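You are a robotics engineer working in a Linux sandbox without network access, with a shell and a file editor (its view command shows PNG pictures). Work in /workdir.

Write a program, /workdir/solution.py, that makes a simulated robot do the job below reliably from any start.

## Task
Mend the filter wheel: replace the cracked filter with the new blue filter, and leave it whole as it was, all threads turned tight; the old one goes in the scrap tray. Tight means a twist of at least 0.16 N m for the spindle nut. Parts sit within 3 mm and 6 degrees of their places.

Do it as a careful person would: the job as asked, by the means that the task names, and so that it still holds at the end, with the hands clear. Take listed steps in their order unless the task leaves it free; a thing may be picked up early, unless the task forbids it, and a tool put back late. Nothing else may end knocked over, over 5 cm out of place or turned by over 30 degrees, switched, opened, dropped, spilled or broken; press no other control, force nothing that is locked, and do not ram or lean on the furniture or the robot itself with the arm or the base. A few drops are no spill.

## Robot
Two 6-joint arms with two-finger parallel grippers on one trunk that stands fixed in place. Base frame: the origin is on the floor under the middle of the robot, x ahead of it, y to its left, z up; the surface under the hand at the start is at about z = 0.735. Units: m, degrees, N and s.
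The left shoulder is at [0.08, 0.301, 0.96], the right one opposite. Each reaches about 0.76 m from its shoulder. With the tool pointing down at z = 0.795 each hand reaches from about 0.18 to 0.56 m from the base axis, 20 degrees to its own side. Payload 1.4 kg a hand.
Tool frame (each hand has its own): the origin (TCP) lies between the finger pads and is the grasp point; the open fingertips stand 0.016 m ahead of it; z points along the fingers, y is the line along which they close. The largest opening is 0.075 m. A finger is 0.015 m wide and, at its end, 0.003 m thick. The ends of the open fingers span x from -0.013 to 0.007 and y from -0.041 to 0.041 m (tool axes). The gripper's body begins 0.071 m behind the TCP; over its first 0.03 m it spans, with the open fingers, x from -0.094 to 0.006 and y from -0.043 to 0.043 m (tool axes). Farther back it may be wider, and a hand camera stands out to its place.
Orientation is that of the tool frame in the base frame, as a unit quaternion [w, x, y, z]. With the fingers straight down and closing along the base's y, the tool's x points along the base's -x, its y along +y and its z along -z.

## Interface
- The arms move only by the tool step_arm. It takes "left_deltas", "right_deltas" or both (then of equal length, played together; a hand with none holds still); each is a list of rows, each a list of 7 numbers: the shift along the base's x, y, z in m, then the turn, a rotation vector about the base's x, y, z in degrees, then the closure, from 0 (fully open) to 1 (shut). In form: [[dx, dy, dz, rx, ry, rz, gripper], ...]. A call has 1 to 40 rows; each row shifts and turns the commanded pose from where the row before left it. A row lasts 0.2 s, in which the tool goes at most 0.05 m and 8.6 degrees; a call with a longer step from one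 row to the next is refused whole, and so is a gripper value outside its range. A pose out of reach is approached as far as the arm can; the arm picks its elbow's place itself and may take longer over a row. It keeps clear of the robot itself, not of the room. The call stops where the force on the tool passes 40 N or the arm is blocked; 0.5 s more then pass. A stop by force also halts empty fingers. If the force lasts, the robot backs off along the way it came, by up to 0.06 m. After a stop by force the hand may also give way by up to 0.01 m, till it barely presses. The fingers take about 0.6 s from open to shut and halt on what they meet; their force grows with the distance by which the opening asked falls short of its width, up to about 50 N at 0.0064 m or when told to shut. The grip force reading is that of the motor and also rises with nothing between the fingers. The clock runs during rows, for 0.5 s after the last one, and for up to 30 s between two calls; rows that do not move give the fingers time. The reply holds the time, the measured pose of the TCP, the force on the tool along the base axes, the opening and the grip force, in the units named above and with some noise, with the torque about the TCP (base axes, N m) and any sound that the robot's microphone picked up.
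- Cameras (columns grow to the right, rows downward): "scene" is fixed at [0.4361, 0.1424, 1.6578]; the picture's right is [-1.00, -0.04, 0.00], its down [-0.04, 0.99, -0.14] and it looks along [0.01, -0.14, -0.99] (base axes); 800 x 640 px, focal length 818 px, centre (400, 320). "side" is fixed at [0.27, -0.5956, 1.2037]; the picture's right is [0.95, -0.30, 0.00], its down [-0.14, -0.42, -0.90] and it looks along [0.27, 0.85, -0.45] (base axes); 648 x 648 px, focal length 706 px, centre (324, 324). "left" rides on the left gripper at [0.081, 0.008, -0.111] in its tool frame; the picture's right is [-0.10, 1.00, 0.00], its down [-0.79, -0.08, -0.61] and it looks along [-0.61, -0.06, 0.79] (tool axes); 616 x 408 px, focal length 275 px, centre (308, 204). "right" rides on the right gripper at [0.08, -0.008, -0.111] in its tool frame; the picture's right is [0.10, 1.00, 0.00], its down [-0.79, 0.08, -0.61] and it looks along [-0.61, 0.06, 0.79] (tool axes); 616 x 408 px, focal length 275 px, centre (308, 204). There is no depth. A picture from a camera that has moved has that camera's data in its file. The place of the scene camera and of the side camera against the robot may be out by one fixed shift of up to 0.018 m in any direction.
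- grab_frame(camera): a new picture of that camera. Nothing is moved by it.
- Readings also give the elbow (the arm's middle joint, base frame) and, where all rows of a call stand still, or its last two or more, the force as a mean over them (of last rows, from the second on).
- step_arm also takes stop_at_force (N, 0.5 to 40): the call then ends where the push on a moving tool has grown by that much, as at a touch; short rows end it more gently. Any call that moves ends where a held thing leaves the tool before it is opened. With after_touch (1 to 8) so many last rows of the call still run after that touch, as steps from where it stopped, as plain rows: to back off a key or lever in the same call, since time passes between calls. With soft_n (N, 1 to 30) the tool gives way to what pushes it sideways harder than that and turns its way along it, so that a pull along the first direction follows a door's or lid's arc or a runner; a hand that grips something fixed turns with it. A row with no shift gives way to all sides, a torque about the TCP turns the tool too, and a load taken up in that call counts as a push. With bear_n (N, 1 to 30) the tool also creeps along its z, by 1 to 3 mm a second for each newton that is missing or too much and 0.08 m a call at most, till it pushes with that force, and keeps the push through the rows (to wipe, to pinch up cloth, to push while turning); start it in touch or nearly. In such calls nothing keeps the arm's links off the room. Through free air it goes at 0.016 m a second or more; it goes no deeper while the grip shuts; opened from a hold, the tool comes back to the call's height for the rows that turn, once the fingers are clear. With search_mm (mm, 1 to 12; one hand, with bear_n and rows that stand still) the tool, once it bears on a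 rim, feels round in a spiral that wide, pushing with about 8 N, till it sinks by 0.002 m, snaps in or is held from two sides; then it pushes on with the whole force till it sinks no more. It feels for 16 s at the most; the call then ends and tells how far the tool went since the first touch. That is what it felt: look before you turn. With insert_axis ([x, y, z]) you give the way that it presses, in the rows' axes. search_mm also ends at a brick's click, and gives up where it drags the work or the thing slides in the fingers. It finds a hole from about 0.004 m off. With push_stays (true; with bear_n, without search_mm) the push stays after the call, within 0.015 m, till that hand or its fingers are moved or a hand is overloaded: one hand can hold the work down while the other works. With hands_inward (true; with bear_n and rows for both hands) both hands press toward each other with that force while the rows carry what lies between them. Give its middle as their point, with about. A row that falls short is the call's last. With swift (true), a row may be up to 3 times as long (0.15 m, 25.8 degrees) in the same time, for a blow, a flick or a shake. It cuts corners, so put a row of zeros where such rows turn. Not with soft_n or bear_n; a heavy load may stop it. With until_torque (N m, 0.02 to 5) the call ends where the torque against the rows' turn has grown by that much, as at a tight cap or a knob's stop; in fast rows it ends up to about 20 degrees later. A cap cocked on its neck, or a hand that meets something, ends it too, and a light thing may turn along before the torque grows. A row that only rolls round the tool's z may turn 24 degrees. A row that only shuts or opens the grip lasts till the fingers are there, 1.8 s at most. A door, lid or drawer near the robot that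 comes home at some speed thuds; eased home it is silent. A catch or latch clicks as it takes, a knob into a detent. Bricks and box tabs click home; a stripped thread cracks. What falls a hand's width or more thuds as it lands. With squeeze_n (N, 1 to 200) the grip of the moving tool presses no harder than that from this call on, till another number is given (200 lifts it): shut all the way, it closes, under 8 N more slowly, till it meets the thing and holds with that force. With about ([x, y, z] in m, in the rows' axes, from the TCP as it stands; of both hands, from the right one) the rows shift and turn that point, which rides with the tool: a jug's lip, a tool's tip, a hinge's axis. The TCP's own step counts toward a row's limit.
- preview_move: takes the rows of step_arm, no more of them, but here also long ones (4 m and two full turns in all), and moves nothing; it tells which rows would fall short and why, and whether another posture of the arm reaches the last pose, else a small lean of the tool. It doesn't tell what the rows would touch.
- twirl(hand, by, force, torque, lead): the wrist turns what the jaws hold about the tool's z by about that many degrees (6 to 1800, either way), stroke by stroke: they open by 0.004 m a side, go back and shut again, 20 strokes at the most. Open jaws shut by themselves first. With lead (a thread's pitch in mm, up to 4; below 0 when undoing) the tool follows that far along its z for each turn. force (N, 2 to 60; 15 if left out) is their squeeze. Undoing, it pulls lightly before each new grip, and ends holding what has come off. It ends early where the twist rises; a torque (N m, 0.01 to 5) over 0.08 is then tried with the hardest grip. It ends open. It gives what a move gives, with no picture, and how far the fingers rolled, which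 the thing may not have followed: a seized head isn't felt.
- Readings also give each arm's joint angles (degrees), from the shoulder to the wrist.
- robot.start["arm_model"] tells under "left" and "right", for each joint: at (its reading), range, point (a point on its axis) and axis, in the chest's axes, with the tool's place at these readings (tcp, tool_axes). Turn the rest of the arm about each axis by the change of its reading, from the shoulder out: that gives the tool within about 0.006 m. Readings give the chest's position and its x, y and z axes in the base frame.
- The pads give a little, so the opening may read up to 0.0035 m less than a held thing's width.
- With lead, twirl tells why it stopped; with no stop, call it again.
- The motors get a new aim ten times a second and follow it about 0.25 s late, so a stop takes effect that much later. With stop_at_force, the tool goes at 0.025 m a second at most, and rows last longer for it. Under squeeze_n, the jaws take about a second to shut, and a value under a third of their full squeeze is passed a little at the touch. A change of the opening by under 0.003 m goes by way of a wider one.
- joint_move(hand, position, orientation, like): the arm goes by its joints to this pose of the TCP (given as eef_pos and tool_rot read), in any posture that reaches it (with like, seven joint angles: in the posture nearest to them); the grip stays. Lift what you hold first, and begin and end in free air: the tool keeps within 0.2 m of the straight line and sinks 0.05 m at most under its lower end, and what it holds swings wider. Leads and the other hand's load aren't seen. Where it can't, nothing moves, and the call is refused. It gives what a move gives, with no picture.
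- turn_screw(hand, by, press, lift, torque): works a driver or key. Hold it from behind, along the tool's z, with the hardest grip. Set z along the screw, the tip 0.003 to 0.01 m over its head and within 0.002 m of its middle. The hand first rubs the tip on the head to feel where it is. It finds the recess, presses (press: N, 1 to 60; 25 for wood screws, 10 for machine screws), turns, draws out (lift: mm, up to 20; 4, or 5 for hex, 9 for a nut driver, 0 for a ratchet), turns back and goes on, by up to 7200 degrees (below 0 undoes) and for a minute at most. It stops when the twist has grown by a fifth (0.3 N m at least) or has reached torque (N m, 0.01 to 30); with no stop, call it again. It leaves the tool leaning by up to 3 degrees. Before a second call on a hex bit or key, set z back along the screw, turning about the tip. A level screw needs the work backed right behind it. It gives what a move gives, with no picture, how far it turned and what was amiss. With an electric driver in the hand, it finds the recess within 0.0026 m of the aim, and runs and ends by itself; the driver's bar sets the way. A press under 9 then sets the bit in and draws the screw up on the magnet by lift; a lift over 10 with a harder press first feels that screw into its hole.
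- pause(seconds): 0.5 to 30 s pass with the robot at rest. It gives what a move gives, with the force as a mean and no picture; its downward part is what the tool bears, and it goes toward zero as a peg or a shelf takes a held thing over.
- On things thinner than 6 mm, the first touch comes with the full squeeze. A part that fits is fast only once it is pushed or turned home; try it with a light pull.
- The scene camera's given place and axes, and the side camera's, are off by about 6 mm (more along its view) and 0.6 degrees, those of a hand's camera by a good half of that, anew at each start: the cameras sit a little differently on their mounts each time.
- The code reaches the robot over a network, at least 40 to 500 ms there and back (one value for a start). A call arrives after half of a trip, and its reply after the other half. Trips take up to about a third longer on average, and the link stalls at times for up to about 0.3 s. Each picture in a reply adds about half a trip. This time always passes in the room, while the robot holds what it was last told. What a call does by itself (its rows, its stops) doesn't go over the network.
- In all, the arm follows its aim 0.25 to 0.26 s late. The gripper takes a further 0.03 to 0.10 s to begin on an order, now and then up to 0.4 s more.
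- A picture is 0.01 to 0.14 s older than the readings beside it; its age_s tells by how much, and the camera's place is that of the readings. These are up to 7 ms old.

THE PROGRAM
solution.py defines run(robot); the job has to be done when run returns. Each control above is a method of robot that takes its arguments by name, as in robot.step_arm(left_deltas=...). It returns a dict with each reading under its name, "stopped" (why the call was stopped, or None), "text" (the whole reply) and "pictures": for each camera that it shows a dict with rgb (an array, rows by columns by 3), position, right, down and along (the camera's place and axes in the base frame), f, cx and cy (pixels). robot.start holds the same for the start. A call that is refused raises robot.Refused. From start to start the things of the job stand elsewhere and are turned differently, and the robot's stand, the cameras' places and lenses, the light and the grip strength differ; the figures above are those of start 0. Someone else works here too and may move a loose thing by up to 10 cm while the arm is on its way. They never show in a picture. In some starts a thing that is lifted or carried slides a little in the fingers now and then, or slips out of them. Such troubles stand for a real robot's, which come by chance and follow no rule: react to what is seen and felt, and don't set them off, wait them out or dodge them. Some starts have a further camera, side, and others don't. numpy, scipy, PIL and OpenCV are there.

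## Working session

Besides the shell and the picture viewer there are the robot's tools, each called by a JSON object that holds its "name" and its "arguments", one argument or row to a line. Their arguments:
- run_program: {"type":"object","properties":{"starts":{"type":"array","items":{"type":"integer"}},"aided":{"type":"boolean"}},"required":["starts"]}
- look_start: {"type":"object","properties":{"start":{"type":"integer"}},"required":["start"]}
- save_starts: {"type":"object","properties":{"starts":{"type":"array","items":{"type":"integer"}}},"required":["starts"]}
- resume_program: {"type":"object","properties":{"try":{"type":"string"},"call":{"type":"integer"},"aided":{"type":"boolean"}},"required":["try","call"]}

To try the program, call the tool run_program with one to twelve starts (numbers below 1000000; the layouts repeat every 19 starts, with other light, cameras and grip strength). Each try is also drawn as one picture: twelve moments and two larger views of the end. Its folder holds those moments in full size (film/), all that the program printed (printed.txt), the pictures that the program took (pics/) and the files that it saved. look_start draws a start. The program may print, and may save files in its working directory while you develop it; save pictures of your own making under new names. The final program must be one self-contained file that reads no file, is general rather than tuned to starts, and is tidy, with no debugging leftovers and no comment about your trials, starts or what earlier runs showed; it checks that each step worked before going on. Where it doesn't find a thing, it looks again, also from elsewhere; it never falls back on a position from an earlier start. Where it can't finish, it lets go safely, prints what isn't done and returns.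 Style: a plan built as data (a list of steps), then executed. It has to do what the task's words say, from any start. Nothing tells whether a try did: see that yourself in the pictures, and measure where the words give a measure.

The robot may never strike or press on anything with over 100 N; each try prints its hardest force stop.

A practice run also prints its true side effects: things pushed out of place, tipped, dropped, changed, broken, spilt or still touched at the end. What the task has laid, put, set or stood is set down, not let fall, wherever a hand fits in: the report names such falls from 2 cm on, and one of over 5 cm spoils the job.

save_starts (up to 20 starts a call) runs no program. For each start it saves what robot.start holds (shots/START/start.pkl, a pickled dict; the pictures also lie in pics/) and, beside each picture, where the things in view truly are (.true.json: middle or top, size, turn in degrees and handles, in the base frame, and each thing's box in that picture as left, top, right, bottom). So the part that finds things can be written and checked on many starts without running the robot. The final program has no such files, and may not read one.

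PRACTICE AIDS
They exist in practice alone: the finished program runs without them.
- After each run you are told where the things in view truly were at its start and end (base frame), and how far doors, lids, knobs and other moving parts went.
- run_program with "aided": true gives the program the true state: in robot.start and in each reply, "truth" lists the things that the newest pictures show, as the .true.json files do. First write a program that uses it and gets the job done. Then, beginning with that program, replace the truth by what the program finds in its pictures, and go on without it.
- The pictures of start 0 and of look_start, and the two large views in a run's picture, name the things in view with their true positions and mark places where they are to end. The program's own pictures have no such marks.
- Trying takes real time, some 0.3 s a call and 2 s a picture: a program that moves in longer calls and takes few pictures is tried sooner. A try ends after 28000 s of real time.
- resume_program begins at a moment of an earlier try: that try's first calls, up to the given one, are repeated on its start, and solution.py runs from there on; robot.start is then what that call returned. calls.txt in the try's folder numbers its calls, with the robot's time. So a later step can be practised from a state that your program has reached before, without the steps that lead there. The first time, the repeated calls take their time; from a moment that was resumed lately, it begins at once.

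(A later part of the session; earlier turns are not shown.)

```bash
cd /workdir && sed -n 1,330p src/h_job.py
```

```text
# ---------------------------------------------------------------- handling

LEANS = (10, 13, 16, 19, 22, 25, 29, 33, 37, 41, 45, 48, 51)
STEEPEST_AT_SEAT = 25
YAWS = np.arange(-80, 81, 10)
HOVER = 0.055
LAY_BY, HANDOVER, TURNING_SPOT = (0.36, 0.36), (0.38, -0.02), (0.34, 0.28)
TURNING_LEANS = (-40, 50)
LOOKOUTS = [("left", (0.38, 0.08, 1.0), -35, 27), ("left", (0.33, 0.26, 1.0), -10, 24),
            ("left", (0.27, 0.32, 0.98), 10, 0), ("left", (0.29, 0.08, 0.98), -45, 0),
            ("left", (0.46, 0.2, 1.0), -15, 30), ("left", (0.36, 0.44, 1.0), 15, 22),
            ("right", (0.4, -0.2, 0.98), 15, 27), ("right", (0.3, -0.2, 0.98), 15, 5)]
NUDGES = MM * np.array([(0, 0), (0, 0), (1.3, 0), (-1.3, 0)])
SEATED = 2.9 * MM


def height_over(part, berth):
    return part.place[2, 3] - berth.place[2, 3]


def reluctance(part):
    """The cost of turning a part on its way; one that is not round had best keep its heading."""
    return 3 if part.period else 0.5


class Handler:
    """Finding, picking and placing with either arm."""

    def __init__(self, robot):
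        self.scene = Scene()
        self.arms = {side: Arm(robot, side) for side in ("left", "right")}
        self.cameras = [FixedCamera(robot, name) for name in ("scene", "side")
                        if name in robot.start["pictures"]]
        self.tried = []

    # ---- getting about

    def travel(self, arm, goal):
        """Up, across and down to a pose, no higher than it takes to pass over everything."""
        start, points = arm.place, hand_points(arm.opening)
        if arm.load:
            points = np.vstack([points, carry(arm.load.at.local, rim(arm.load.radius, 0, spacing=4)[0])])
        obstacles = self.scene.obstacles(arm.load) if not self.scene.module.lost else ()
        count = 2 + int(max(apart(start, goal) / 0.015, angle_between(start, goal) / 10))
        low = min(start[2, 3], goal[2, 3])
        for height in np.arange(low, low + 0.2, 0.01):
            ends = [arm.within_reach(raised(end, height - end[2, 3])) if height > end[2, 3] + 0.002 else end
                    for end in (start, goal)]
            if all(gaps(carry(tool, points), drums).min(initial=1) > 0.012
                   for tool in between(*ends, count) for drums in obstacles):
                break
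        if ends[0] is not start:
            arm.move(ends[0], 0.02)
            if arm.place[2, 3] < height - 0.008:
                raise Mishap(f"the {arm.side} hand does not get high enough to pass")
        arm.move(ends[1])
        if ends[1] is not goal:
            arm.move(goal, 0.015)

    def go_home(self, *arms):
        for arm in arms or self.arms.values():
            if norm(arm.place[:3, 3] - arm.home[:3, 3]) > 0.04:
                self.travel(arm, arm.home)

    def engage(self, side, study=True):
        """The arm of this side, ready for work, with the other one out of its way."""
        arm = self.arms[side]
        self.go_home(*(other for other in self.arms.values() if other is not arm))
        for yaw in (0, 25, -25):
            if arm.mount is None:
                arm.move(arm.home @ spun(yaw))
                arm.find_camera()
        if arm.mount is None:
            raise Mishap(f"the {side} camera does not show the fingers clearly")
        if study and not arm.aligned and not self.scene.module.lost:
            self.study_module(arm)
        return arm

    def vantages(self, arm, spot, height, asides):
        """Poses from which the hand's camera looks down on a spot: one for each side that allows it."""
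        points, drums = hand_points(FULL_OPENING), np.vstack(self.scene.obstacles())
        for aside in asides:
            yaw = heading(spot - ARM_FOOT[arm.side]) + aside
            for up, lean in product(height + np.arange(3) * 0.03, (*range(12, 46, 4), 6, 0)):
                lens = spot + turn(UP * yaw) @ ((0.03 - up) * np.tan(np.radians(lean + 21)), 0, up)
                tool = pose(tool_turn(yaw, lean), lens) @ shift(*-LENS)
                if (arm.slack(tool) > 8 and abs(yaw) < 90 and clear_of_trunk(tool)
                        and gaps(carry(tool, points), drums).min(initial=1) > 0.015):
                    yield tool
                    break

    def study_module(self, arm):
        """Look at the module from several sides, which calibrates the arm."""
        views = []
        for tool in self.vantages(arm, self.scene.module.place[:3, 3], 0.27, (0, 35, -35, 15, -15)):
            self.travel(arm, tool)
            view = self.scene.observe(arm)
            if view.sure:
                self.scene.map_table(view)
                views.append(view)
            if len(views) == 3:
                break
        if len(views) < 2:
            raise Mishap(f"the {arm.side} camera does not find the module")
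        return views

    def pictures(self):
        """Pictures of the table, from one place after another."""
        self.go_home()
        for camera in self.cameras:
            yield self.scene.observe(camera)
        for side, at, yaw, lean in LOOKOUTS:
            arm = self.engage(side)
            arm.jaws(FULL_OPENING)
            self.travel(arm, pose(tool_turn(yaw, lean), at))
            yield self.scene.observe(arm)

    def find(self, *things):
        """Look around until none of these things is lost."""
        for thing in things:
            if thing.fallen:
                self.rescue(thing)
        pictures = self.pictures()
        while missing := [thing for thing in things if thing.lost]:
            view = next(pictures, None)
            if view is None:
                missing[0].fallen = bool(missing[0].grip)
                raise Mishap(f"the {missing[0].name} is nowhere to be seen")
            if not self.scene.module.lost:
                self.scene.map_table(view)
                for thing in missing:
                    if thing.lost:
                        self.scene.locate(view, thing)

    def check(self, arm, thing):
        """Look at a thing from where the hand is, and bring its place up to date."""
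        for _ in range(2):
            if self.scene.locate(self.scene.observe(arm), thing):
                return
        thing.lost = True
        raise Mishap(f"the {thing.name} is not where it was")

    # ---- choosing

    def spots(self, part, wish):
        """Free places on the table that the left hand reaches with ease, the handiest first."""
        reach = norm(BENCH[:, :2] - ARM_FOOT["left"][:2], axis=1)
        spare = self.scene.room(part) - part.radius * MM
        cost = norm(BENCH[:, :2] - wish, axis=1) + 5 * np.maximum(0.05 - spare, 0)
        cost[(spare < 0.025) | (reach < 0.24) | (reach > 0.47) | (BENCH[:, 0] < 0.3)] = np.inf
        while np.isfinite(cost.min()):
            spot = BENCH[cost.argmin()]
            yield Berth(None, pose(part.place[:3, :3] if tilt_of(part.place) < 1 else None, spot))
            cost[norm(BENCH - spot, axis=1) < 0.04] = np.inf

    def choose(self, part, source, berth):
        """The cost and the (side, yaw, lean) of the best grip that takes a part from a place to a berth."""
        obstacles, best, least = self.scene.obstacles(part), None, np.inf
        ends = [(end.place, end.base is self.scene.module) for end in (source, berth)]
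        seated = any(on_module for _, on_module in ends)
        turning = reluctance(part) * (YAWS[:, None] != YAWS)
        for side, arm in self.arms.items():
            for lean in LEANS:
                basic = lean / 8 + (1.5 if side == "right" else 0)
                if basic > least or seated and (lean > STEEPEST_AT_SEAT or side == "right"):
                    break
                take, give = ([awkwardness(arm, grasp(part, place, yaw, lean), part, obstacles,
                                           HOVER + on_module * part.lead_in * MM) for yaw in YAWS]
                              for place, on_module in ends)
                take += np.array([self.tried.count((part, side, yaw, lean)) for yaw in YAWS])
                cost = basic + np.add.outer(take, give) + turning
                if cost.min() < least:
                    least, best = cost.min(), (side, YAWS[cost.min(1).argmin()], lean)
        return least, best

    def best_turn(self, arm, part, berths):
        """Of these berths the one that suits the hand, turned as little against the part as it can be."""
        obstacles, held, options = self.scene.obstacles(part), inv(part.at.local), []
        for berth in berths:
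            step = part.period if part.period and berth.keyed else 10
            change = heading(part.place[:3, 0]) - heading(berth.place[:3, 0])
            first = step * np.round(change / step) if part.period else change
            for more in np.arange(0, 360, step):
                option = Berth(berth.base, berth.local @ spun(first + more))
                cost = awkwardness(arm, option.place @ held, part, obstacles, 0.03)
                options.append((cost + reluctance(part) * (more > 0), option))
        cost, best = min(options, key=lambda pair: pair[0], default=(np.inf, None))
        if cost > TOLERABLE * (10 if best and best.base is None else 1):
            raise Mishap(f"the {part.name} cannot be put there as it is held")
        return best

    # ---- picking

    def close_in(self, arm, part, yaw, lean):
        """Bring the open fingers round a part, steering by the hand's camera."""
        arm.jaws(part.grip.opening * MM)
        self.travel(arm, arm.within_reach(raised(grasp(part, part.place, yaw, lean), HOVER)))
        for height, leeway in ((0.03, 0.025), (0.018, 0.009), (0.007, 0.006), (0, 0.005)):
            expected = part.place
            self.check(arm, part)
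            if apart(part.place, expected) > leeway:
                raise Mishap(f"the {part.name} has moved")
            arm.move(raised(grasp(part, part.place, yaw, lean), height), 0.008 if height > 0.01 else 0.004)
        for leeway in (1.3, 1.7, 2.2, 2.8, 3.5):
            self.check(arm, part)
            goal = grasp(part, part.place, yaw, lean)
            error = norm(goal[:3, 3] - arm.place[:3, 3]) / MM
            if error < leeway:
                return
            if error > 8:
                break
            arm.move(between(arm.place, goal, 3)[1], 0.004)
        raise Mishap(f"the fingers do not get round the {part.name}")

    def shut_on(self, arm, part, squeeze=None):
        arm.jaws(0, squeeze_n=squeeze or part.grip.squeeze)
        if abs(arm.opening / MM - part.grip.width) > 3:
            arm.jaws(part.grip.opening * MM)
            raise Mishap(f"the fingers did not close on the {part.name}")

    def take_hold(self, arm, part):
        """Note how the part sits in the shut fingers."""
        view = self.scene.observe(arm)
        fit = track(view, part.shape, part.place, JUST_GRIPPED, self.scene.screens(part), yaw=yaw_of(arm.place))
        part.put_at(fit.place if fit.share > 0.4 else part.place, arm)
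        arm.load = part

    def pick(self, part, side, yaw, lean):
        arm = self.engage(side)
        guided = part.lead_in * MM if part.base is self.scene.module else 0
        self.tried.append((part, side, yaw, lean))
        self.close_in(arm, part, yaw, lean)
        self.shut_on(arm, part)
        self.take_hold(arm, part)
        arm.follow([arm.place] + between(arm.place, raised(arm.place, guided + 0.02), 5 + int(guided / 0.004)))
        return arm

    def mind_grip(self, arm, part, view, may_have_slid=True):
        """Bring a held part's place in the fingers up to date; tells whether the picture shows it."""
        def merit(trial):
            moved = norm(trial.place[:3, 3] - part.place[:3, 3]) / SLID[3]
            return trial.share - 0.015 * (moved ** 2 + (angle_between(trial.place, part.place) / SLID[1]) ** 2)

        screens, yaw = self.scene.screens(part), yaw_of(arm.place)
        fit = track(view, part.shape, part.place, STEADY, screens, (3, 2, 2), yaw=yaw)
        if fit.share < 0.75 and may_have_slid:
            starts = [arm.place @ pose(turn((0, pitch, 0))) @ part.at.local for pitch in (0, -6, 6, -12, 12)]
            spins = range(-15, 16, 3) if part.period else (0,)
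            slid = max((track(view, part.shape, part.place, SLID, screens, (4, 3, 2, 2), place, yaw)
                        for start in starts for place in comb(view, part.shape, start, 8 * MM, spins, screens)[:1]),
                       key=merit, default=fit)
            fit = slid if merit(slid) > fit.share + 0.12 else fit
        if fit.share > 0.45:
            part.put_at(fit.place, arm)
        return fit.share > 0.45

    # ---- placing

    def over(self, part, berth, height):
        """The tool pose that has the held part this high over a berth."""
        return raised(berth.place, height) @ inv(part.at.local)

    def let_go(self, arm, part, berth):
        arm.load = None
        arm.jaws(part.grip.opening * MM)
        part.put_at(berth.place, berth.base)
        arm.move(raised(arm.place, 0.035), 0.007)

    def set_down(self, arm, part, berths):
        """Stand the held part on the table or in the tray."""
        berth = self.best_turn(arm, part, berths)
        self.travel(arm, self.over(part, berth, 0.045))
        self.mind_grip(arm, part, self.scene.observe(arm))
        if berth.base is self.scene.tray:
            expected = berth.place
            self.check(arm, berth.base)
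            if apart(berth.place, expected) > 0.02:
                raise Mishap("the scrap tray has moved")
            berth = Berth(berth.base, inv(berth.base.place) @ pose(expected[:3, :3], berth.place[:3, 3]))
        arm.move(self.over(part, berth, 0.028), 0.008)
        for _ in range(5):
            before = height_over(part, berth)
            if arm.feel(-0.02 - before, 2.3 * MM, 4.5 * MM if 4 * MM < before < 0.024 else 2.2 * MM):
                raise Mishap(f"the {part.name} met nothing to stand on")
            if height_over(part, berth) < 2 * MM or height_over(part, berth) > before - 1.5 * MM and before < 0.024:
                break
        if height_over(part, berth) > 0.012:
            self.scene.bare &= norm(BENCH - berth.place[:3, 3], axis=1) > 0.03
            raise Mishap(f"something is in the way under the {part.name}")
        self.let_go(arm, part, berth)

    def line_up(self, arm, part, berth, level, nudge):
        """Steer the held part by the hand's camera to a level over its seat."""
        aside, misses = pose(at=turn(UP * yaw_of(arm.place)) @ (*nudge, 0)), 0
        for _ in range(7):
            view = self.scene.observe(arm)
            if not (self.mind_grip(arm, part, view) and view.sure):
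                misses += 1
                if misses > 2:
                    raise Mishap(f"the {part.name} or its seat does not show as it should")
            goal = aside @ self.over(part, berth, level)
            above = arm.place[2, 3] - goal[2, 3]
            if apart(goal, arm.place) < 0.6 * MM and above < 2.5 * MM:
                return
            arm.move(raised(goal, above / 3 if above > 6 * MM else 0), 0.005)

    def sink(self, arm, part, berth):
        """Lower the held part as far as it goes; tells whether that is its seat."""
        for _ in range(5):
            arm.feel(-0.005 - height_over(part, berth), stride=2.3 * MM)
            if height_over(part, berth) < 1.8 * MM or not arm.jiggle(levelled(part.place, TABLE)):
                break
        shows = self.mind_grip(arm, part, self.scene.observe(arm), may_have_slid=False)
        return shows and height_over(part, berth) < SEATED

    def insert(self, arm, part, berths):
        """Lower the held part into or onto its seat in the module."""
        berth, level = self.best_turn(arm, part, berths), (part.lead_in + 3.5) * MM
        self.travel(arm, self.over(part, berth, level + 0.025))
        for nudge in NUDGES:
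            self.line_up(arm, part, berth, level, nudge)
            if self.sink(arm, part, berth):
                return self.let_go(arm, part, berth)
            arm.move(raised(arm.place, level + 0.015 - height_over(part, berth)), 0.004)
        raise Mishap(f"the {part.name} does not go onto its seat")

    def transfer(self, part, berths, choice):
        arm = part.base if isinstance(part.base, Arm) else self.pick(part, *choice)
```

```bash
cd /workdir && sed -n 330,620p src/h_job.py; cat src/dev.py x_lay.py x_break.py t2.py
```

```text
        arm = part.base if isinstance(part.base, Arm) else self.pick(part, *choice)
        (self.insert if berths[0].base is self.scene.module else self.set_down)(arm, part, berths)
        self.check(arm, part)

    def routes(self, part, berths):
        """Ways to these berths as (cost, first berth, grip): with one grip, then by way of a spot
        where the part is set down and gripped anew."""
        for berth in berths:
            cost, grip = self.choose(part, part.at, berth)
            yield cost, berth, grip
        for spot in islice(self.spots(part, HANDOVER), 5):
            cost, grip = self.choose(part, part.at, spot)
            if cost < TOLERABLE:
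                yield cost + 20 + min(self.choose(part, spot, berth)[0] for berth in berths), spot, grip

    def bring(self, part, berths):
        """Take a part to one of these berths: by the first route that is clear, else by the least tight."""
        if not berths:
            raise Mishap(f"there is no room for the {part.name}")
        if isinstance(part.base, Arm):
            return self.transfer(part, berths, None)
        for _ in range(4):
            least, stop, grip = TOLERABLE, None, None
            for route in self.routes(part, berths):
                least, stop, grip = min((least, stop, grip), route, key=lambda option: option[0])
                if least < CLASH:
                    break
            if stop is None:
                break
            self.transfer(part, [stop], grip)
            if any(stop is berth for berth in berths):
                return
        raise Mishap(f"no grip takes the {part.name} to its place")

    # ---- fallen parts

    def suspects(self, part):
        """Spots, with a span, where a fallen part may be: new marks on the table, the module, the tray."""
        scene = self.scene
        for index, view in enumerate(self.pictures(), 1):
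            if scene.locate_seated(view, part) if part.at else False:
                return
            yield from ((spot, 0.02) for spot in likely_spots(view, part, 8) if scene.is_new(spot, part))
            if index == len(self.cameras):
                quarters = carry(scene.module.place, [(0.043 * x, 0.043 * y, 0.04) for x, y in CORNERS])
                yield from ((spot, 0.05) for spot in (*quarters, scene.tray.place[:3, 3]))

    def examine(self, part, spot, span=0.01):
        """Look for a fallen part about a spot, closely and from two sides; tells whether it is there."""
        for side, arm in self.arms.items():
            tools, views = list(islice(self.vantages(arm, spot, 0.16, (30, -30, 0, 55, -55)), 2)), []
            for tool in tools if len(tools) == 2 else ():
                self.engage(side).jaws(FULL_OPENING)
                self.travel(arm, tool)
                views.append(self.scene.observe(arm))
            if views:
                return self.scene.identify(views, part, spot, span)
        return False

    def track_down(self, part):
        part.rest_in(part.postures[0])
        visited = []
        for spot, span in self.suspects(part):
            if all(norm(spot - old) > 0.02 for old in visited) and self.examine(part, spot, span):
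                break
            visited.append(spot)
        if part.lost:
            raise Mishap(f"the fallen {part.name} is nowhere to be seen")

    def turning_place(self, part):
        """A berth and a yaw at which the left hand can lean both ways; where the part rests, if that will do."""
        arm, obstacles = self.arms["left"], self.scene.obstacles(part)
        options = [(part.at, yaw) for yaw in YAWS if part.place[2, 3] < TABLE + 0.008 and part.base is None]
        options += [(Berth(None, pose(turn(UP * yaw), spot.place[:3, 3]), keyed=True), yaw)
                    for spot in islice(self.spots(part, TURNING_SPOT), 12) for yaw in YAWS]
        costs = [8 * (berth is not part.at) + sum(
            awkwardness(arm, grasp(part, berth.place, yaw, lean), part, obstacles, HOVER) for lean in TURNING_LEANS)
            for berth, yaw in options]
        if min(costs, default=np.inf) > CLASH:
            raise Mishap(f"there is no room to turn the {part.name} over")
        return options[np.argmin(costs)]

    def tip_over(self, part, yaw, posture):
        """Give a tumbled part a quarter turn, gripped with the hand leaning one way, and set down leaning the other."""
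        if not part.lying:
            part.put_at(pose(turn(UP * yaw), part.place[:3, 3]))
        berth = Berth(None, levelled(part.place, TABLE), keyed=True)
        top_away = abs(wrap(heading(part.place[:3, 0]) - yaw)) < 90
        arm = self.pick(part, "left", yaw, min(TURNING_LEANS) if top_away else max(TURNING_LEANS))
        part.put_at(part.place @ part.posture.rest @ inv(posture.rest), arm)
        part.rest_in(posture)
        self.set_down(arm, part, [berth])

    def rescue(self, part):
        """Find a fallen part and stand it upright on the table, unless it has dropped onto its seat."""
        for _ in range(7):
            if part.lost:
                self.track_down(part)
            if part.base is self.scene.module or part.upright and part.place[2, 3] < TABLE + 0.008:
                part.fallen = False
                return
            if part.upright:
                self.bring(part, list(islice(self.spots(part, LAY_BY), 3)))
                continue
            berth, yaw = self.turning_place(part)
            if berth is part.at:
                self.tip_over(part, yaw, part.postures[part.postures.index(part.posture) - 1])
            else:
                self.bring(part, [berth])
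            self.examine(part, part.place[:3, 3])
        raise Mishap(f"the {part.name} does not come to stand upright")


# ---------------------------------------------------------------- the job

STROKES = ((120, 16), (90, 25), (60, 51))      # degrees, and the steepest lean for them
NUT_SQUEEZE = 35
SNUG_TWIST, TIGHT_TWIST, AMPLE_TWIST = 0.14, 0.25, 0.31      # N m as read, with the wrist's friction
ATTEMPTS = 8


class Job(Handler):

    def survey(self, *things):
        scene = self.scene
        self.find(scene.module)
        strength = [[] for _ in SLOTS]
        for view in self.study_module(self.engage("left", study=False)) if scene.slot is None else ():
            glasses = np.c_[SLOTS, np.full(len(SLOTS), 55)] * MM
            covered = hidden(glasses, carry(inv(scene.module.place), view.eye), [drum(29, 60, 108)])
            for slot in np.flatnonzero(~covered):
                strength[slot].append(glass_colour(view, carry(scene.module.place, glasses[slot])))
        if scene.slot is None:
            strength = [max((value for value in seen if value is not None), default=1) for seen in strength]
            if min(strength) > 0.25:
                raise Mishap("no filter looks cracked")
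            scene.assume_whole(int(np.argmin(strength)))
        self.find(*things)

    def stance(self, arm, nut):
        """The middle yaw, the lean and the length of the strokes that the hand can make."""
        for stroke, steepest in STROKES:
            yaw = np.clip(heading(nut.place[:3, 3] - ARM_FOOT[arm.side]), stroke / 2 - 76, 76 - stroke / 2)
            for lean in LEANS[:LEANS.index(steepest) + 1]:
                if all(arm.slack(raised(grasp(nut, nut.place, yaw + aside, lean), height)) > 8
                       for aside in (-stroke / 2, 0, stroke / 2) for height in (0, 0.03)):
                    return yaw, lean, stroke
        raise Mishap("the nut is out of reach")

    def strokes(self, arm, nut, way):
        """Grip the nut anew for one stroke after another, and yield the stroke's angle;
        `way` is +1 to undo, -1 to do up."""
        yaw, lean, stroke = self.stance(arm, nut)
        yaw -= way * stroke / 2
        self.close_in(arm, nut, yaw, lean)
        for _ in range(int(1.7 * 360 * THREAD / PITCH / stroke)):
            self.shut_on(arm, nut, NUT_SQUEEZE)
            yield way * stroke
            arm.jaws(nut.grip.opening * MM)
            arm.circle(nut.place, yaw - yaw_of(arm.place))
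            for _ in range(3):
                self.check(arm, nut)
                goal = grasp(nut, nut.place, yaw, lean)
                error = norm(goal[:3, 3] - arm.place[:3, 3])
                arm.move(goal, 0.004)
                if error < 2 * MM:
                    break

    def unscrew(self, nut):
        self.find(nut)
        if nut.base is not self.scene.module:
            return
        arm = self.engage("left")
        for stroke in self.strokes(arm, nut, 1):
            arm.circle(nut.place, stroke, PITCH)
            if height_over(nut, self.scene.seat_of(nut)) > -2 * MM:
                foot, start = nut.place, arm.place
                if arm.feel(0.010, limit=3 * MM):
                    nut.put_at(raised(foot, arm.place[2, 3] - start[2, 3]), arm)
                    arm.load = nut
                    return arm.move(raised(arm.place, 0.02), 0.005)
        raise Mishap("the nut does not come off")

    def set_aside(self, part):
        self.find(part)
        if part.base is not None:
            self.bring(part, list(islice(self.spots(part, LAY_BY), 3)))

    def scrap(self, part):
        tray = self.scene.tray
        self.find(tray, part)
        if part.base is not tray:
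            self.bring(part, [Berth(tray, shift(z=0.004))])
        if part.base is not tray:
            raise Mishap(f"the {part.name} is not in the tray")

    def fit(self, part):
        self.find(part)
        seat = self.scene.seat_of(part)
        if part.base is not seat.base or height_over(part, seat) > SEATED:
            self.bring(part, [seat])
        if height_over(part, seat) > SEATED:
            raise Mishap(f"the {part.name} stands proud of its seat")

    def wring(self, arm, nut):
        """Turn the nut on in small steps with the hardest grip; tells whether it got tight."""
        arm.jaws(0, squeeze_n=60)
        twists, held = [], 0
        while held < AMPLE_TWIST and len(twists) < 16:
            arm.circle(nut.place, -2.5)
            twists.append(arm.twist)
            held = max(held, sum(twists[-3:]) / 3)
        return held > TIGHT_TWIST

    def tighten(self, nut):
        self.fit(nut)
        arm, snug = self.engage("left"), False
        for stroke in self.strokes(arm, nut, -1):
            low = height_over(nut, self.scene.seat_of(nut)) < 1.3 * MM - THREAD
            if not (snug and low):
                arm.follow([arm.place, raised(arm.place, -1 * MM)])
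                arm.circle(nut.place, stroke, PITCH, 4 if low else 7.5, until_torque=SNUG_TWIST)
                snug = bool(arm.stopped) or arm.twist > SNUG_TWIST
            elif snug := self.wring(arm, nut):
                arm.jaws(nut.grip.opening * MM)
                return arm.move(raised(arm.place, 0.04), 0.008)
        raise Mishap("the nut does not get tight")

    def withdraw(self):
        self.go_home()

    def recover(self):
        """After a mishap: hands up, and whatever they hold onto the table."""
        for arm in self.arms.values():
            if arm.place[2, 3] < TABLE + 0.15:
                if not arm.load:
                    arm.jaws(max(arm.opening + 0.008, 0.034))
                arm.move(raised(arm.place, min(0.07, TABLE + 0.16 - arm.place[2, 3])), 0.005)
            if arm.load:
                self.bring(arm.load, list(islice(self.spots(arm.load, HANDOVER), 4)))

    def perform(self, action, *names):
        """Carry out one step of the plan, with further attempts; tells whether it worked."""
        self.tried.clear()
        for attempt in range(ATTEMPTS):
            try:
                if attempt:
                    self.recover()
                action(self, *(self.scene.things[name] for name in names))
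                return True
            except Mishap as mishap:
                print(f"{describe(action, *names)}: {mishap}")
        return False


PLAN = [
    (Job.survey, "scrap tray", "new filter"),
    (Job.unscrew, "spindle nut"),
    (Job.set_aside, "spindle nut"),
    (Job.set_aside, "belt pulley"),
    (Job.set_aside, "wheel cover"),
    (Job.set_aside, "baffle ring"),
    (Job.scrap, "cracked filter"),
    (Job.fit, "new filter"),
    (Job.fit, "baffle ring"),
    (Job.fit, "wheel cover"),
    (Job.fit, "belt pulley"),
    (Job.fit, "spindle nut"),
    (Job.tighten, "spindle nut"),
    (Job.withdraw,),
]


def describe(action, *names):
    return f"{action.__name__.replace('_', ' ')} {', '.join(names)}".strip()


def run(robot):
    job = Job(robot)
    for index, step in enumerate(PLAN):
        if not job.perform(*step):
            job.perform(Job.recover)
            job.perform(Job.withdraw)
            print("Not done:", "; ".join(describe(*left) for left in PLAN[index:]))
            return
    print("Done.")


# ================================================================ development harness
import pickle, time, sys, os
np.set_printoptions(precision=2,suppress=True,linewidth=220)
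LOG=open('log.txt','w'); SHOTS=[]; DEV=dict(n=0,truth=[],job=None,clock=0)
def log(*a): print(*a,file=LOG,flush=True)
class Count:
    def __init__(s,robot): s._r=robot;s.start=robot.start;s.Refused=robot.Refused
    def __getattr__(s,k):
        if k.startswith('_'): raise AttributeError(k)
        f=getattr(s._r,k)
        def g(**kw):
            DEV['n']+=1;r=f(**kw);DEV['reply']=r;DEV['clock']=r.get('clock',DEV['clock'])
            if k=='grab_frame': DEV['truth']=r.get('truth',[])
            return r
        return g
def _rel(p):
    m=DEV['job'].scene.module
    return (p[:3,3]-(m.place[:3,3] if m.at else 0))*1e3
_send=Arm.send
def send(s,rows,**k):
    before=s.place
    try: _send(s,rows,**k)
    finally:
        r=DEV['reply'];who=sys._getframe(1)
        while who.f_code.co_name in('follow','move','send','circle'): who=who.f_back
        extra=''.join(' | '+l for l in r['text'].split('\n') if l and not l.startswith(('left_','right_','chest','clock','left joint','right joint')))
        log(f"{DEV['n']:4d} t{DEV['clock']:.0f} {s.side[0]} {who.f_code.co_name} n{len(rows)} cmd{np.sum(rows,0)[:3]*1e3} got{(s.place-before)[:3,3]*1e3} at{_rel(s.place)} y{yaw_of(s.place):.0f} l{180-tilt_of(s.place):.0f} F{np.array(r[s.side+'_wrist_force'])} Mz{s.twist:.2f} w{s.opening*1e3:.1f}"+(f" STOP {s.stopped}" if s.stopped else '')+extra[:200])
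Arm.send=send
_track=track;FITS=[]
def track(view,shape,guess,spread,others=(),*a,**k):
    f=_track(view,shape,guess,spread,others,*a,**k)
    view.fits=getattr(view,'fits',[])+[(shape,f,others,view.camera)]
    who=sys._getframe(1).f_code.co_name
    if who=='<genexpr>' or who=='find_near' or who=='<listcomp>': view.fits.pop()
    elif who!='search': log(f"       fit {who} share{f.share:.2f} n{f.count} d{(f.place-guess)[:3,3]*1e3} turn{turn_of(f.place[:3,:3]@guess[:3,:3].T)}")
    return f
_search=search
def search(view,thing,*a,**k):
    n=len(getattr(view,'fits',[]));f=_search(view,thing,*a,**k);tried=getattr(view,'fits',[])[n:]
    if f: log(f"       {thing.name} share{f.share:.2f} n{f.count} tries{len(tried)}"+(f" d{(f.place-thing.place)[:3,3]*1e3} turn{turn_of(f.place[:3,:3]@thing.place[:3,:3].T)}" if thing.at else f" at{f.place[:3,3]}"))
    else: log(f"       {thing.name} NOT FOUND {[round(float(t[1].share),2) for t in tried][:8]}")
    if tried: view.fits=view.fits[:n]+[tried[-1] if f else max(tried,key=lambda t:t[1].share)]
    return f
_near=find_near
def find_near(view,shape,place,spread,others):
    f=_near(view,shape,place,spread,others)
    if f: view.fits=view.fits+[(shape,f,others,view.camera)];log(f"       near share{f.share:.2f} n{f.count} d{(f.place-place)[:3,3]*1e3} turn{turn_of(f.place[:3,:3]@place[:3,:3].T)}")
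    else: log('       near NONE')
    return f
_observe=Scene.observe
def flush():
    v=DEV.pop('view',None)
    if v is None: return
    marks=[];c=v.camera
    for shape,f,others,cam in getattr(v,'fits',[]):
        v.camera=cam;marks.append(v.project(carry(f.place,shape.outline(v,f.place,others)[0])).astype(np.float32))
    v.camera=c
    SHOTS.append(dict(v.meta,rgb=cv2.imencode('.png',v.rgb)[1].tobytes(),camera=c,given=v.given,fingers=cv2.imencode('.png',v.fingers)[1].tobytes(),f=v.focal,centre=v.centre,marks=marks,sure=v.sure))
def observe(s,camera):
    flush();who=sys._getframe(1)
    if who.f_code.co_name in('check',): who=who.f_back
    name=getattr(camera,'side',None) or camera.name
    log(f"{DEV['n']+1:4d} look#{len(SHOTS)} {name} {who.f_code.co_name}")
    v=_observe(s,camera);DEV['view']=v
    v.meta=dict(tag=f"{name[0]}:{who.f_code.co_name}",call=DEV['n'],truth=DEV['truth'],step=DEV.get('step'),slot=s.slot,tool=getattr(camera,'place',None),opening=getattr(camera,'opening',0),
        places={k:(t.place,getattr(t.base,'name',None) or getattr(t.base,'side',None),t.lost) for k,t in s.things.items() if t.at})
    load=getattr(camera,'load',None);M=[t for t in DEV['truth'] if t['name']=='filter module']
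    if load and M:
        c=carry(load.place,(0,0,load.height*MM/2))-s.module.place[:3,3]
        T=[t for t in DEV['truth'] if load.name.split()[-1] in t['name'] and t['name']!='filter module']
        R=turn(UP*wrap(heading(s.module.place[:3,0])-M[0]['yaw'],180))
        E=[(c-R@(np.array(t['centre'])-(*M[0]['centre'][:2],TABLE)),t) for t in T]
        if E: e,t=min(E,key=lambda e:norm(e[0]));log(f"       belief-truth {t['name']} {e*1e3} tilt{t['tilt']}/{tilt_of(load.place):.1f}")
    return v
Scene.observe=observe
_choose=Handler.choose
def choose(s,part,source,berth):
    t=time.time();c=_choose(s,part,source,berth);log(f"       choose {part.name} {source.place[:2,3]}->{berth.place[:2,3]}: {c} {time.time()-t:.1f}s");return c
Handler.choose=choose
class Saver(pickle.Pickler):
    def persistent_id(s,o):
        if isinstance(o,Count): return ('robot',)
        if isinstance(o,type) and o.__name__ in('Job','Scene','Arm','FixedCamera','Calibration','Thing','Berth','Grip','Shape','Posture','Tumbled'): return ('cls',o.__name__)
        if callable(o) and getattr(o,'__name__','')=='<lambda>': return ('none',)
def save_state(job,index):
    with open(f'state_{index}.pkl','wb') as f: Saver(f).dump((job,DEV['n']))
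def load_state(path,robot):
    class L(pickle.Unpickler):
        def persistent_load(s,p): return robot if p[0]=='robot' else globals()[p[1]] if p[0]=='cls' else None
    job,DEV['n']=L(open(path,'rb')).load()
    for k,new in make_things().items():
        old=job.scene.things[k];i=old.postures.index(old.posture) if hasattr(old,'postures') else 0;old.__dict__.update({a:b for a,b in new.__dict__.items() if a not in('at','lost','fallen')});old.rest_in(old.postures[i])
    job.tried=[]
    if job.scene.slot is not None: job.scene.module.body=open_module(job.scene.slot)
    return job
_print=print
def print(*a,**k):
    _print(*a,**k)
    if 'file' not in k: log('PRINT',*a)
ATTEMPTS=5
def run(robot):
    robot=Count(robot);t0=time.time()
    job=DEV['job']=load_state(f'/workdir/runs/{RESUME[0]}/state_{RESUME[1]}.pkl',robot) if RESUME else Job(robot)
    try:
        for index,step in list(enumerate(PLAN))[RESUME[1] if RESUME else 0:UNTIL]:
            DEV['step']=index;save_state(job,index);log(f"STEP {index} {describe(*step)} call {DEV['n']} real {time.time()-t0:.0f}s")
            if not job.perform(*step):
                job.perform(Job.recover);job.perform(Job.withdraw);print('Not done from',describe(*step));return
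        save_state(job,UNTIL or len(PLAN));log(f"STEP end call {DEV['n']}")
        if 'extra' in globals(): extra(job)
        print(f"Done t={DEV['clock']:.0f} calls={DEV['n']} pics={len(SHOTS)}")
    finally:
        flush();pickle.dump(SHOTS,open('shots.pkl','wb'))
_identify=Scene.identify
def identify(s,views,part,spot,span):
    t=time.time();n=len(getattr(views[-1],'fits',[]));DEV['quiet']=True;ok=_identify(s,views,part,spot,span);DEV['quiet']=False
    v=views[-1];v.fits=getattr(v,'fits',[])[:n]+([(part.shape,Fit(part.place,1,1,None),(),v.camera)] if ok else [])
    log(f"       identify {part.name} at{spot*1e3} span{span}: {ok and part.postures.index(part.posture)} {ok and (part.place[:3,3]-spot)*1e3} heading{ok and heading(part.place[:3,0]):.0f} {time.time()-t:.1f}s")
    return ok
Scene.identify=identify
def lay(job,part):
    """dev: upright -> lying -> inverted, by the reverse quarter turn; pictures at each stage"""
    sc=job.scene
    for target in (1,2):
        if target>=len(part.postures): break
        if part.upright:
            job.find(part)
            up=part.postures[0];part.rest_in(part.postures[-1]);berth,yaw=job.turning_place(part);part.rest_in(up)
            if berth is not part.at: job.bring(part,[berth])
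            up.waist=float(np.round(-part.postures[1].rest[0,3]/MM,1));part.postures.append(up);part.postures[0]=Posture(up.shape,up.rest,0);up.period=0
            part.put_at(pose(turn(UP*yaw),part.place[:3,3]));berth=Berth(None,levelled(part.place,TABLE),keyed=True)
            arm=job.pick(part,'left',yaw,50);part.postures[0]=part.postures.pop();up.waist=None
        else:
            yaw=heading(part.place[:3,0]);berth=Berth(None,levelled(part.place,TABLE),keyed=True)
            arm=job.pick(part,'left',yaw,50)
        P=part.postures[target];part.put_at(part.place@part.posture.rest@inv(P.rest),arm);part.rest_in(P)
        job.set_down(arm,part,[berth]);part.fallen=True
        keep=part.at;log('LAID',part.name,target)
        part.lost=True;ok=job.examine(part,keep.place[:3,3])
        print('laid',part.name,target,'seen',ok and part.postures.index(part.posture),ok and (part.place-keep.place)[:3,3]*1e3,ok and round(angle_between(part.place,keep.place)))
        if not ok or part.posture is not P or part.lying and angle_between(part.place,keep.place)>45: part.at=keep;part.lost=False;part.rest_in(P)
def extra(job):
    for name in NAMES:
        part=job.scene.things[name]
        try:
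            lay(job,part)
            print('rescued',name,job.perform(Job.rescue,name))
        except Mishap as m: print('lay failed',name,m);job.recover()
NAMES=['new filter']
def extra(job):
    arm,nut=job.arms['left'],job.scene.things['spindle nut']
    for _ in job.strokes(arm,nut,1):
        T=[]
        for k in range(14):
            arm.circle(nut.place,2);T.append(arm.twist)
        print('breakaway',np.array(T));arm.jaws(.04);arm.move(raised(arm.place,.05));return
from lib import *
R=np.arange(7.5,12.1,.25)
def prof(v,place):
    top=carry(place,(0,0,.018));grey=np.log(v.rgb.astype(np.float32).mean(2)+5)
    a=np.arange(36)*np.pi/18
    P=top+MM*R[:,None,None]*np.c_[np.cos(a),np.sin(a),0*a][None]
    return v.sample(v.project(P),grey)
def groove(v,place):
    p=prof(v,place);k=4
    dip=np.minimum(p[:-2*k],p[2*k:])-p[k:-k]
    return dip
def show(tag,v,place):
    f=track(v,FILTER,place,(1,1,1,.003,.003,.003));d=groove(v,f.place)
    print(tag,f"{f.share:.2f} d{norm(v.eye-place[:3,3]):.2f}",np.round(100*np.median(d,1)).astype(int),'%.1f'%(100*np.median(d[2:9].max(0))))
S=shots('029_start98');print(R[4:-4])
for i in (5,6,13,30,31):
    show(i,view_of(S[i]),S[i+1 if i<30 else i]['places']['new filter'][0])
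for run in sorted(glob.glob('runs/02[67]_*')):
    S=shots(run[5:])
    I=[i for i,s in enumerate(S[:-1]) if s['step']==7 and s['tag']=='l:close_in'][:1]
    for i in I: show(run[5:]+':%d'%i,view_of(S[i]),S[i+1]['places']['new filter'][0])
```

```bash
cd /workdir && cat x_drag.py; cat t.py | head -60; cat lib.py off.py ed.py; tail -40 runs/028_start100/log.txt | cut -c1-220
```

```text
def extra(job):
    p=job.scene.things['new filter']
    job.perform(Job.set_near,'new filter')
def set_near(self,p):
    self.find(p);self.bring(p,list(islice(self.spots(p,HANDOVER),1)))
Job.set_near=set_near
from lib import *
def angles(side,tool):
    wrist = carry(tool, WRIST) - ARM_FOOT[side]
    out = unit(wrist * (1, 1, 0));across = np.cross(UP, out);fingers = tool[:3, 2]
    link = unit(fingers - (fingers @ across) * across);reach = wrist - 0.074 * link - 0.02 * out;span = norm(reach)
    elbow = np.arccos(min(1,(span ** 2 - UPPER_ARM ** 2 - FOREARM ** 2) / (2 * UPPER_ARM * FOREARM)))
    shoulder = (np.arctan2(reach @ out, reach[2]) - np.arctan2(FOREARM * np.sin(elbow), UPPER_ARM + FOREARM * np.cos(elbow)))
    pitch = np.degrees(np.arctan2(link @ out, link[2]) - shoulder - elbow) - FOREARM_KINK
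    roll = np.degrees(np.arccos(np.clip(tool[:3, 0] @ np.cross(across, link), -1, 1)))
    return np.array([heading(out),np.degrees(shoulder),np.degrees(elbow),pitch,np.degrees(np.arcsin(fingers@across)),roll])
if __name__=='__main__':
  S=shots(sys.argv[1]);TM=true_module(S)
  for i,s in enumerate(S):
    if s['tag'][0]!='l': continue
    v=view_of(s);v.camera=s['given'];th=make_things()['module']
    f=search(v,th,ANY_WAY)
    if not f: print(i,'none');continue
    M=TM if abs(wrap(heading(f.place[:3,0])-heading(TM[:3,0])))<90 else TM@spun(180)
    W=M@inv(f.place);rd=s['given']@inv(MOUNT['left']);tr=W@rd
    print(i,s['call'],f"{f.share:.2f}",'read',angles('left',rd),'true-read',angles('left',tr)-angles('left',rd),(tr-rd)[:3,3]*1e3,turn_of(W[:3,:3]))
import pickle,glob,sys,os
for _f in sorted(glob.glob('/workdir/src/[a-z]_*.py')): exec(open(_f).read())
from mont import montage
np.set_printoptions(precision=2,suppress=True,linewidth=200)
def shots(run): return pickle.load(open(sorted(glob.glob('/workdir/runs/'+run+'*'))[0]+'/shots.pkl','rb'))
def view_of(s):
    g=s['given'];c=s['centre']+.5
    rgb=s['rgb'] if isinstance(s['rgb'],np.ndarray) else cv2.imdecode(np.frombuffer(s['rgb'],np.uint8),1)
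    v=View(dict(right=g[:3,0],down=g[:3,1],along=g[:3,2],position=g[:3,3],rgb=rgb,f=s['f'],cx=c[0],cy=c[1]),s['camera']);v.fingers=s['fingers'] if isinstance(s['fingers'],np.ndarray) else cv2.imdecode(np.frombuffer(s['fingers'],np.uint8),0);v.tool=s.get('tool');return v
def draw(v,sets,box=None,z=3,label=''):
    x0,y0,x1,y1=box or (0,0,*v.rgb.shape[1::-1]);x0,y0=max(0,int(x0)),max(0,int(y0))
    i=v.rgb[y0:int(y1),x0:int(x1),::-1];i=(255*(i/255.)**0.7).astype(np.uint8);i=cv2.resize(i,None,fx=z,fy=z,interpolation=cv2.INTER_CUBIC)
    for P,col in zip(sets,[(0,255,0),(0,255,255),(255,0,255),(0,0,255)]*9):
        for u in P: cv2.circle(i,tuple(np.round((u-[x0,y0]+.5)*z-.5).astype(int).tolist()),1,col,-1)
    cv2.putText(i,label,(4,18),0,.6,(0,255,255),2);return i
def adjust(build,P,prior,obs,rounds=(3,3,2,2,2,2),verbose=True):
    """P: dict mm; prior: dict sigma mm (default 1); obs: list of dict(v,place,spread,others,kind)"""
    names=list(P);P0=dict(P);P=dict(P)
    for o in obs:o['guess']=o['place'].copy()
    for reach in rounds:
        H=np.diag([prior.get(n,1.)**-2. for n in names]);g=H@np.array([P[n]-P0[n] for n in names])
        for o in obs:
            v=o['v'];mk=lambda Q:build({k:x*MM for k,x in Q.items()},o.get('kind'))
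            sh=mk(P);f=track(v,sh,o['guess'],o['spread'],o.get('others',()),reaches=(reach,reach,2),start=o['place']);o['place']=pl=f.place;o['fit']=f;o['shape']=sh
            pts,tg,seen=sh.seen(v,pl,o.get('others',()));pts,tg=pts[seen],tg[seen];eye=carry(inv(pl),v.eye)
            U=v.project(carry(pl,pts));N=v.normals(carry(pl,pts),tg@pl[:3,:3].T);off,st=v.edges(U,N,reach)
            w=np.clip((st-3)/12,0,1)/(1+(off/(.2*reach))**2)/.4**2
            A=[]
            for n in names:
                q=mk({**P,n:P[n]+1e-4}).contour(eye)[0]
                A.append(((v.project(carry(pl,q[seen]))-U)*N).sum(1)/1e-4 if len(q)==len(seen) else 0*off)
            A=np.array(A).T
            B=np.array([((v.project(carry(nudged(pl,p),pts))-U)*N).sum(1)/p.sum() for p in np.diag([1e-3]*3+[1e-6]*3)]).T
            BB=inv(B.T@(w[:,None]*B)+np.diag(np.array(o['spread'],float)**-2));AB=A.T@(w[:,None]*B)
            H+=A.T@(w[:,None]*A)-AB@BB@AB.T;g+=A.T@(w*-off)
        d=-np.linalg.solve(H,g)
        if verbose>1: print(d)
        for n,x in zip(names,d):P[n]+=x
    if verbose:
        print(' '.join(f"{n}={P[n]:.2f}({s:.2f})" for n,s in zip(names,np.sqrt(np.diag(inv(H))))));print('shares',np.array([o['fit'].share for o in obs]))
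    return P
def sheet(obs,half=None,z=3,cols=4):
    ims=[]
    for o in obs:
        U=o['v'].project(carry(o['place'],o['shape'].outline(o['v'],o['place'],o.get('others',()))[0]));c=(U.max(0)+U.min(0))/2
        ims.append(draw(o['v'],[U],(c[0]-half,c[1]-half,c[0]+half,c[1]+half),z,f"{o['fit'].share:.2f}"))
    cv2.imwrite('/workdir/v/a.png',montage(ims,cols))
def true_module(S):
    """precise true module pose from the rounded centres of things on it"""
    T=[s['truth'] for s in S if sum(t['name']=='baffle ring' for t in s['truth'])>=5][0];M=[t for t in T if t['name']=='filter module'][0]
    P=np.array([t['centre'][:2] for t in T if t['name']=='baffle ring']);best=None
    for yaw in np.arange(-.5,.51,.05)+M['yaw']:
        Q=np.array(SLOTS)*MM@turn(UP*yaw)[:2,:2].T
        for dx in np.arange(-.5,.51,.05)*MM:
            for dy in np.arange(-.5,.51,.05)*MM:
                c=np.array(M['centre'][:2])+(dx,dy);D=P[:,None]-(Q+c);e=D[np.arange(len(P)),norm(D,axis=2).argmin(1)]
                if abs(e).max()<=.5001*MM: best=(best or [])+[(yaw,*c)]
    y,a,b=np.mean(best,0);return pose(turn(UP*y),(a,b,TABLE))
def true_place(s,name,TM,height):
    mod,near=s['places']['module'][0],s['places'][name][0]
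    if abs(wrap(heading(mod[:3,0])-heading(TM[:3,0])))>90: TM=TM@spun(180)
    W=mod@inv(TM);T=[t for t in s['truth'] if name.split()[-1] in t['name'] and t['name']!='filter module']
    if not T: return None,None
    t=min(T,key=lambda t:norm(carry(W,t['centre'])-near[:3,3]))
    return pose(turn(UP*heading(near[:3,0])),carry(W,t['centre'])-UP*height*MM/2),t
from lib import *
exec(open('src/dev.py').read().replace("open('log.txt','w')","open('/dev/null','w')"))
from builtins import print as _print
class R: start=None
def state(run,n): return load_state(f'runs/{run}/state_{n}.pkl',R())
def why(arm,tool,part,obstacles,headroom):
    slack=min(arm.slack(tool),arm.slack(raised(tool,headroom))+3)
    if slack<0: return ' reach'
    if carry(tool,[WRIST,LENS])[:,0].min()<0.185: return '  back'
    points=carry(tool,np.vstack([hand_points(g*MM) for g in (part.grip.opening,part.grip.width)]))
    known,unknown=(gaps(points,d) for d in obstacles)
    c=[5-slack,-0.5-known.min(initial=1)/MM,1-(points[:,2].min()-TABLE)/MM]
    if max(c)>0: return f" {'skt'[int(np.argmax(c))]}{max(c):4.1f}"
    return f"{awkwardness(arm,tool,part,obstacles,headroom):6.1f}"
def table(job,name,place,side='left',leans=LEANS,head=HOVER):
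    part=job.scene.things[name];arm=job.arms[side];ob=job.scene.obstacles(part)
    print(name,place[:3,3],side);print('   '+''.join(f"{y:6d}" for y in YAWS))
    for l in leans: print(f"{l:3d}"+''.join(why(arm,grasp(part,place,y,l),part,ob,head) for y in YAWS))
def things(job):
    for n,t in job.scene.things.items():
        if t.at: print(n,np.round(t.place[:3,3],3).tolist(),t.lost,f"{tilt_of(t.place):.1f}")
def sub(path,a,b):
    path='/workdir/src/'+path;s=open(path).read();assert s.count(a)==1,(path,a,s.count(a));open(path,'w').write(s.replace(a,b))
def cut(path,start,end,new):
    path='/workdir/src/'+path;s=open(path).read();assert s.count(start)==1,(start,s.count(start));i=s.index(start);j=s.index(end,i+len(start)) if end else len(s);open(path,'w').write(s[:i]+new+s[j:])
       module NOT FOUND [0.13, 0.14, 0.15, 0.17, 0.31, 0.28, 0.24, 0.24]
PRINT     [15.9 65.6  0.  21.9 83.6 89.9 -5.8] [538.4 168.  894.7] [ 6.1 -2.6 -0.3]
 120 t116 l extra n1 cmd[0. 0. 0.] got[ 2.9  -1.07  0.46] at[ -2.39   0.27 164.16] y-17 l14 F[ 5.  -0.9 -1. ] Mz0.00 w39.8
       module share0.96 n323 tries2 d[18.58 -7.07  9.07] turn[-0.09 -0.27 -0.26]
PRINT     [15.9 65.5  0.  22.3 82.7 89.9 -5.8] [541.3 166.9 894.9] [ 5.  -0.9 -1. ] [-17.89   6.74  -8.96] [0.09 0.27 0.26]
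 122 t117 l extra n1 cmd[0. 0. 0.] got[0. 0. 0.] at[ -2.39   0.27 164.16] y-17 l14 F[ 5.2 -2.5  0.6] Mz0.02 w39.8
       module share0.96 n325 tries2 d[18.59 -7.04  9.01] turn[-0.08 -0.25 -0.26]
PRINT     [15.9 65.5  0.  22.3 82.7 89.9 -5.8] [541.3 166.9 894.9] [ 5.2 -2.5  0.6] [-17.94   6.72  -8.9 ] [0.08 0.25 0.26]
 124 t118 l extra n1 cmd[0. 0. 0.] got[-0.01 -0.1   0.1 ] at[ -2.4    0.16 164.26] y-17 l14 F[ 4.8 -0.8  0.3] Mz0.01 w39.8
       module share0.96 n325 tries2 d[18.6  -7.11  9.05] turn[-0.08 -0.25 -0.24]
PRINT     [15.9 65.5  0.  22.3 82.7 89.9 -5.8] [541.3 166.8 895. ] [ 4.8 -0.8  0.3] [-17.95   6.81  -8.95] [0.08 0.25 0.24]
 126 t119 l extra n1 cmd[ 1.97 -0.05  1.89] got[ 3.37 -0.41  3.07] at[  0.97  -0.24 167.32] y-17 l15 F[-2.6  1.   0.2] Mz0.03 w39.8 | left hand out of reach, approached as far as the arm can: row 1 (row 1: joint 4 at its
PRINT yaw -17 lean 10 slack -28.0 short [ 1.68 -0.46  2.12] True
 127 t120 l extra n1 cmd[0. 0. 0.] got[ 1.94 -0.65  1.8 ] at[  2.92  -0.9  169.12] y-17 l16 F[-1.9  0.8  1.4] Mz-0.02 w39.8
       module share0.71 n190 tries14 d[  480.1  -1000.08   -85.49] turn[ 5.79 22.99 24.99]
PRINT     [15.9 68.   0.  16.2 84.9 89.9 -5.8] [546.8 165.6 899.4] [-1.9  0.8  1.4] [ -59.7  1135.18 -136.22] [ -5.79 -22.99 -24.99]
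 129 t123 l extra n1 cmd[0. 0. 0.] got[-2.6   0.76 -1.9 ] at[  0.32  -0.14 167.22] y-17 l15 F[-2.6  1.   1.1] Mz-0.02 w39.8
       module share0.96 n282 tries1 d[-4.09  0.27 -0.47] turn[ 0.   -0.23 -0.26]
PRINT     [15.9 68.3  0.  15.8 85.7 89.9 -5.8] [544.2 166.4 897.8] [-2.6  1.   1.1] [ 4.76 -0.24  0.45] [-0.    0.23  0.26]
 131 t124 l extra n1 cmd[0. 0. 0.] got[0. 0. 0.] at[  0.32  -0.14 167.22] y-17 l15 F[-2.5  0.6  0.5] Mz0.00 w39.8
       module share0.97 n284 tries1 d[-4.16  0.3  -0.47] turn[ 0.01 -0.2  -0.26]
PRINT     [15.9 68.3  0.  15.8 85.7 89.9 -5.8] [544.2 166.4 897.8] [-2.5  0.6  0.5] [ 4.75 -0.26  0.45] [-0.01  0.2   0.26]
 133 t126 l extra n1 cmd[0. 0. 0.] got[-0.01 -0.1  -0.  ] at[  0.31  -0.24 167.22] y-17 l15 F[-1.6  0.5  1.5] Mz-0.01 w39.8
       module share0.97 n283 tries1 d[-4.2   0.23 -0.48] turn[ 0.   -0.2  -0.26]
PRINT     [15.9 68.3  0.  15.8 85.7 89.9 -5.8] [544.2 166.3 897.8] [-1.6  0.5  1.5] [ 4.79 -0.2   0.46] [-0.    0.2   0.26]
 135 t127 l extra n1 cmd[-0.67  0.37 -0.62] got[-6.78  1.88 -6.65] at[ -6.48   1.64 160.57] y-17 l13 F[ 2.5 -0.4 -1.3] Mz0.02 w39.8 | left hand out of reach, approached as far as the arm can: row 1 (row 1: joint 4 at its
PRINT yaw -17 lean 8 slack -36.1 short [-5.95  1.48 -4.53] True
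 136 t128 l extra n1 cmd[0. 0. 0.] got[ 3.09 -1.25  5.6 ] at[ -3.39   0.4  166.17] y-17 l14 F[1.2 0.1 0.6] Mz0.00 w39.8
       module share0.95 n311 tries1 d[ 3.68 -2.47  2.56] turn[ 0.01 -0.22 -0.23]
PRINT     [16.  68.2  0.  16.3 86.3 90.  -5.8] [540.5 167.  897.1] [1.2 0.1 0.6] [-3.07  2.46 -2.53] [-0.01  0.22  0.23]
 138 t129 l extra n1 cmd[0. 0. 0.] got[ 0.01 -0.   -0.1 ] at[ -3.38   0.4  166.08] y-17 l14 F[ 1.6 -0.8  1. ] Mz-0.02 w39.8
       module share0.94 n308 tries1 d[ 3.8  -2.49  2.57] turn[-0.01 -0.25 -0.23]
PRINT     [16.  68.2  0.  16.3 86.3 90.  -5.8] [540.5 167.  897. ] [ 1.6 -0.8  1. ] [-3.11  2.43 -2.55] [0.01 0.25 0.23]
 140 t130 l extra n1 cmd[0. 0. 0.] got[-0.15  0.01 -0.05] at[ -3.53   0.41 166.02] y-17 l14 F[ 0.  -0.1  0.9] Mz0.00 w39.8
       module share0.94 n309 tries1 d[ 3.44 -2.42  2.61] turn[ 0.   -0.16 -0.23]
PRINT     [16.  68.2  0.  16.3 86.3 90.  -5.8] [540.4 167.  897. ] [ 0.  -0.1  0.9] [-3.    2.39 -2.59] [-0.    0.16  0.23]
 142 t131 l extra n1 cmd[0. 0. 0.] got[ 0.  -0.  -0.1] at[ -3.53   0.41 165.92] y-17 l14 F[0.6 0.9 0.7] Mz-0.03 w39.8
       module share0.95 n311 tries1 d[ 3.51 -2.41  2.59] turn[ 0.01 -0.16 -0.22]
PRINT     [16.  68.2  0.  16.4 86.3 90.  -5.8] [540.4 167.  896.9] [0.6 0.9 0.7] [-3.08  2.4  -2.57] [-0.01  0.16  0.22]
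PRINT Done t=131 calls=143 pics=0
```

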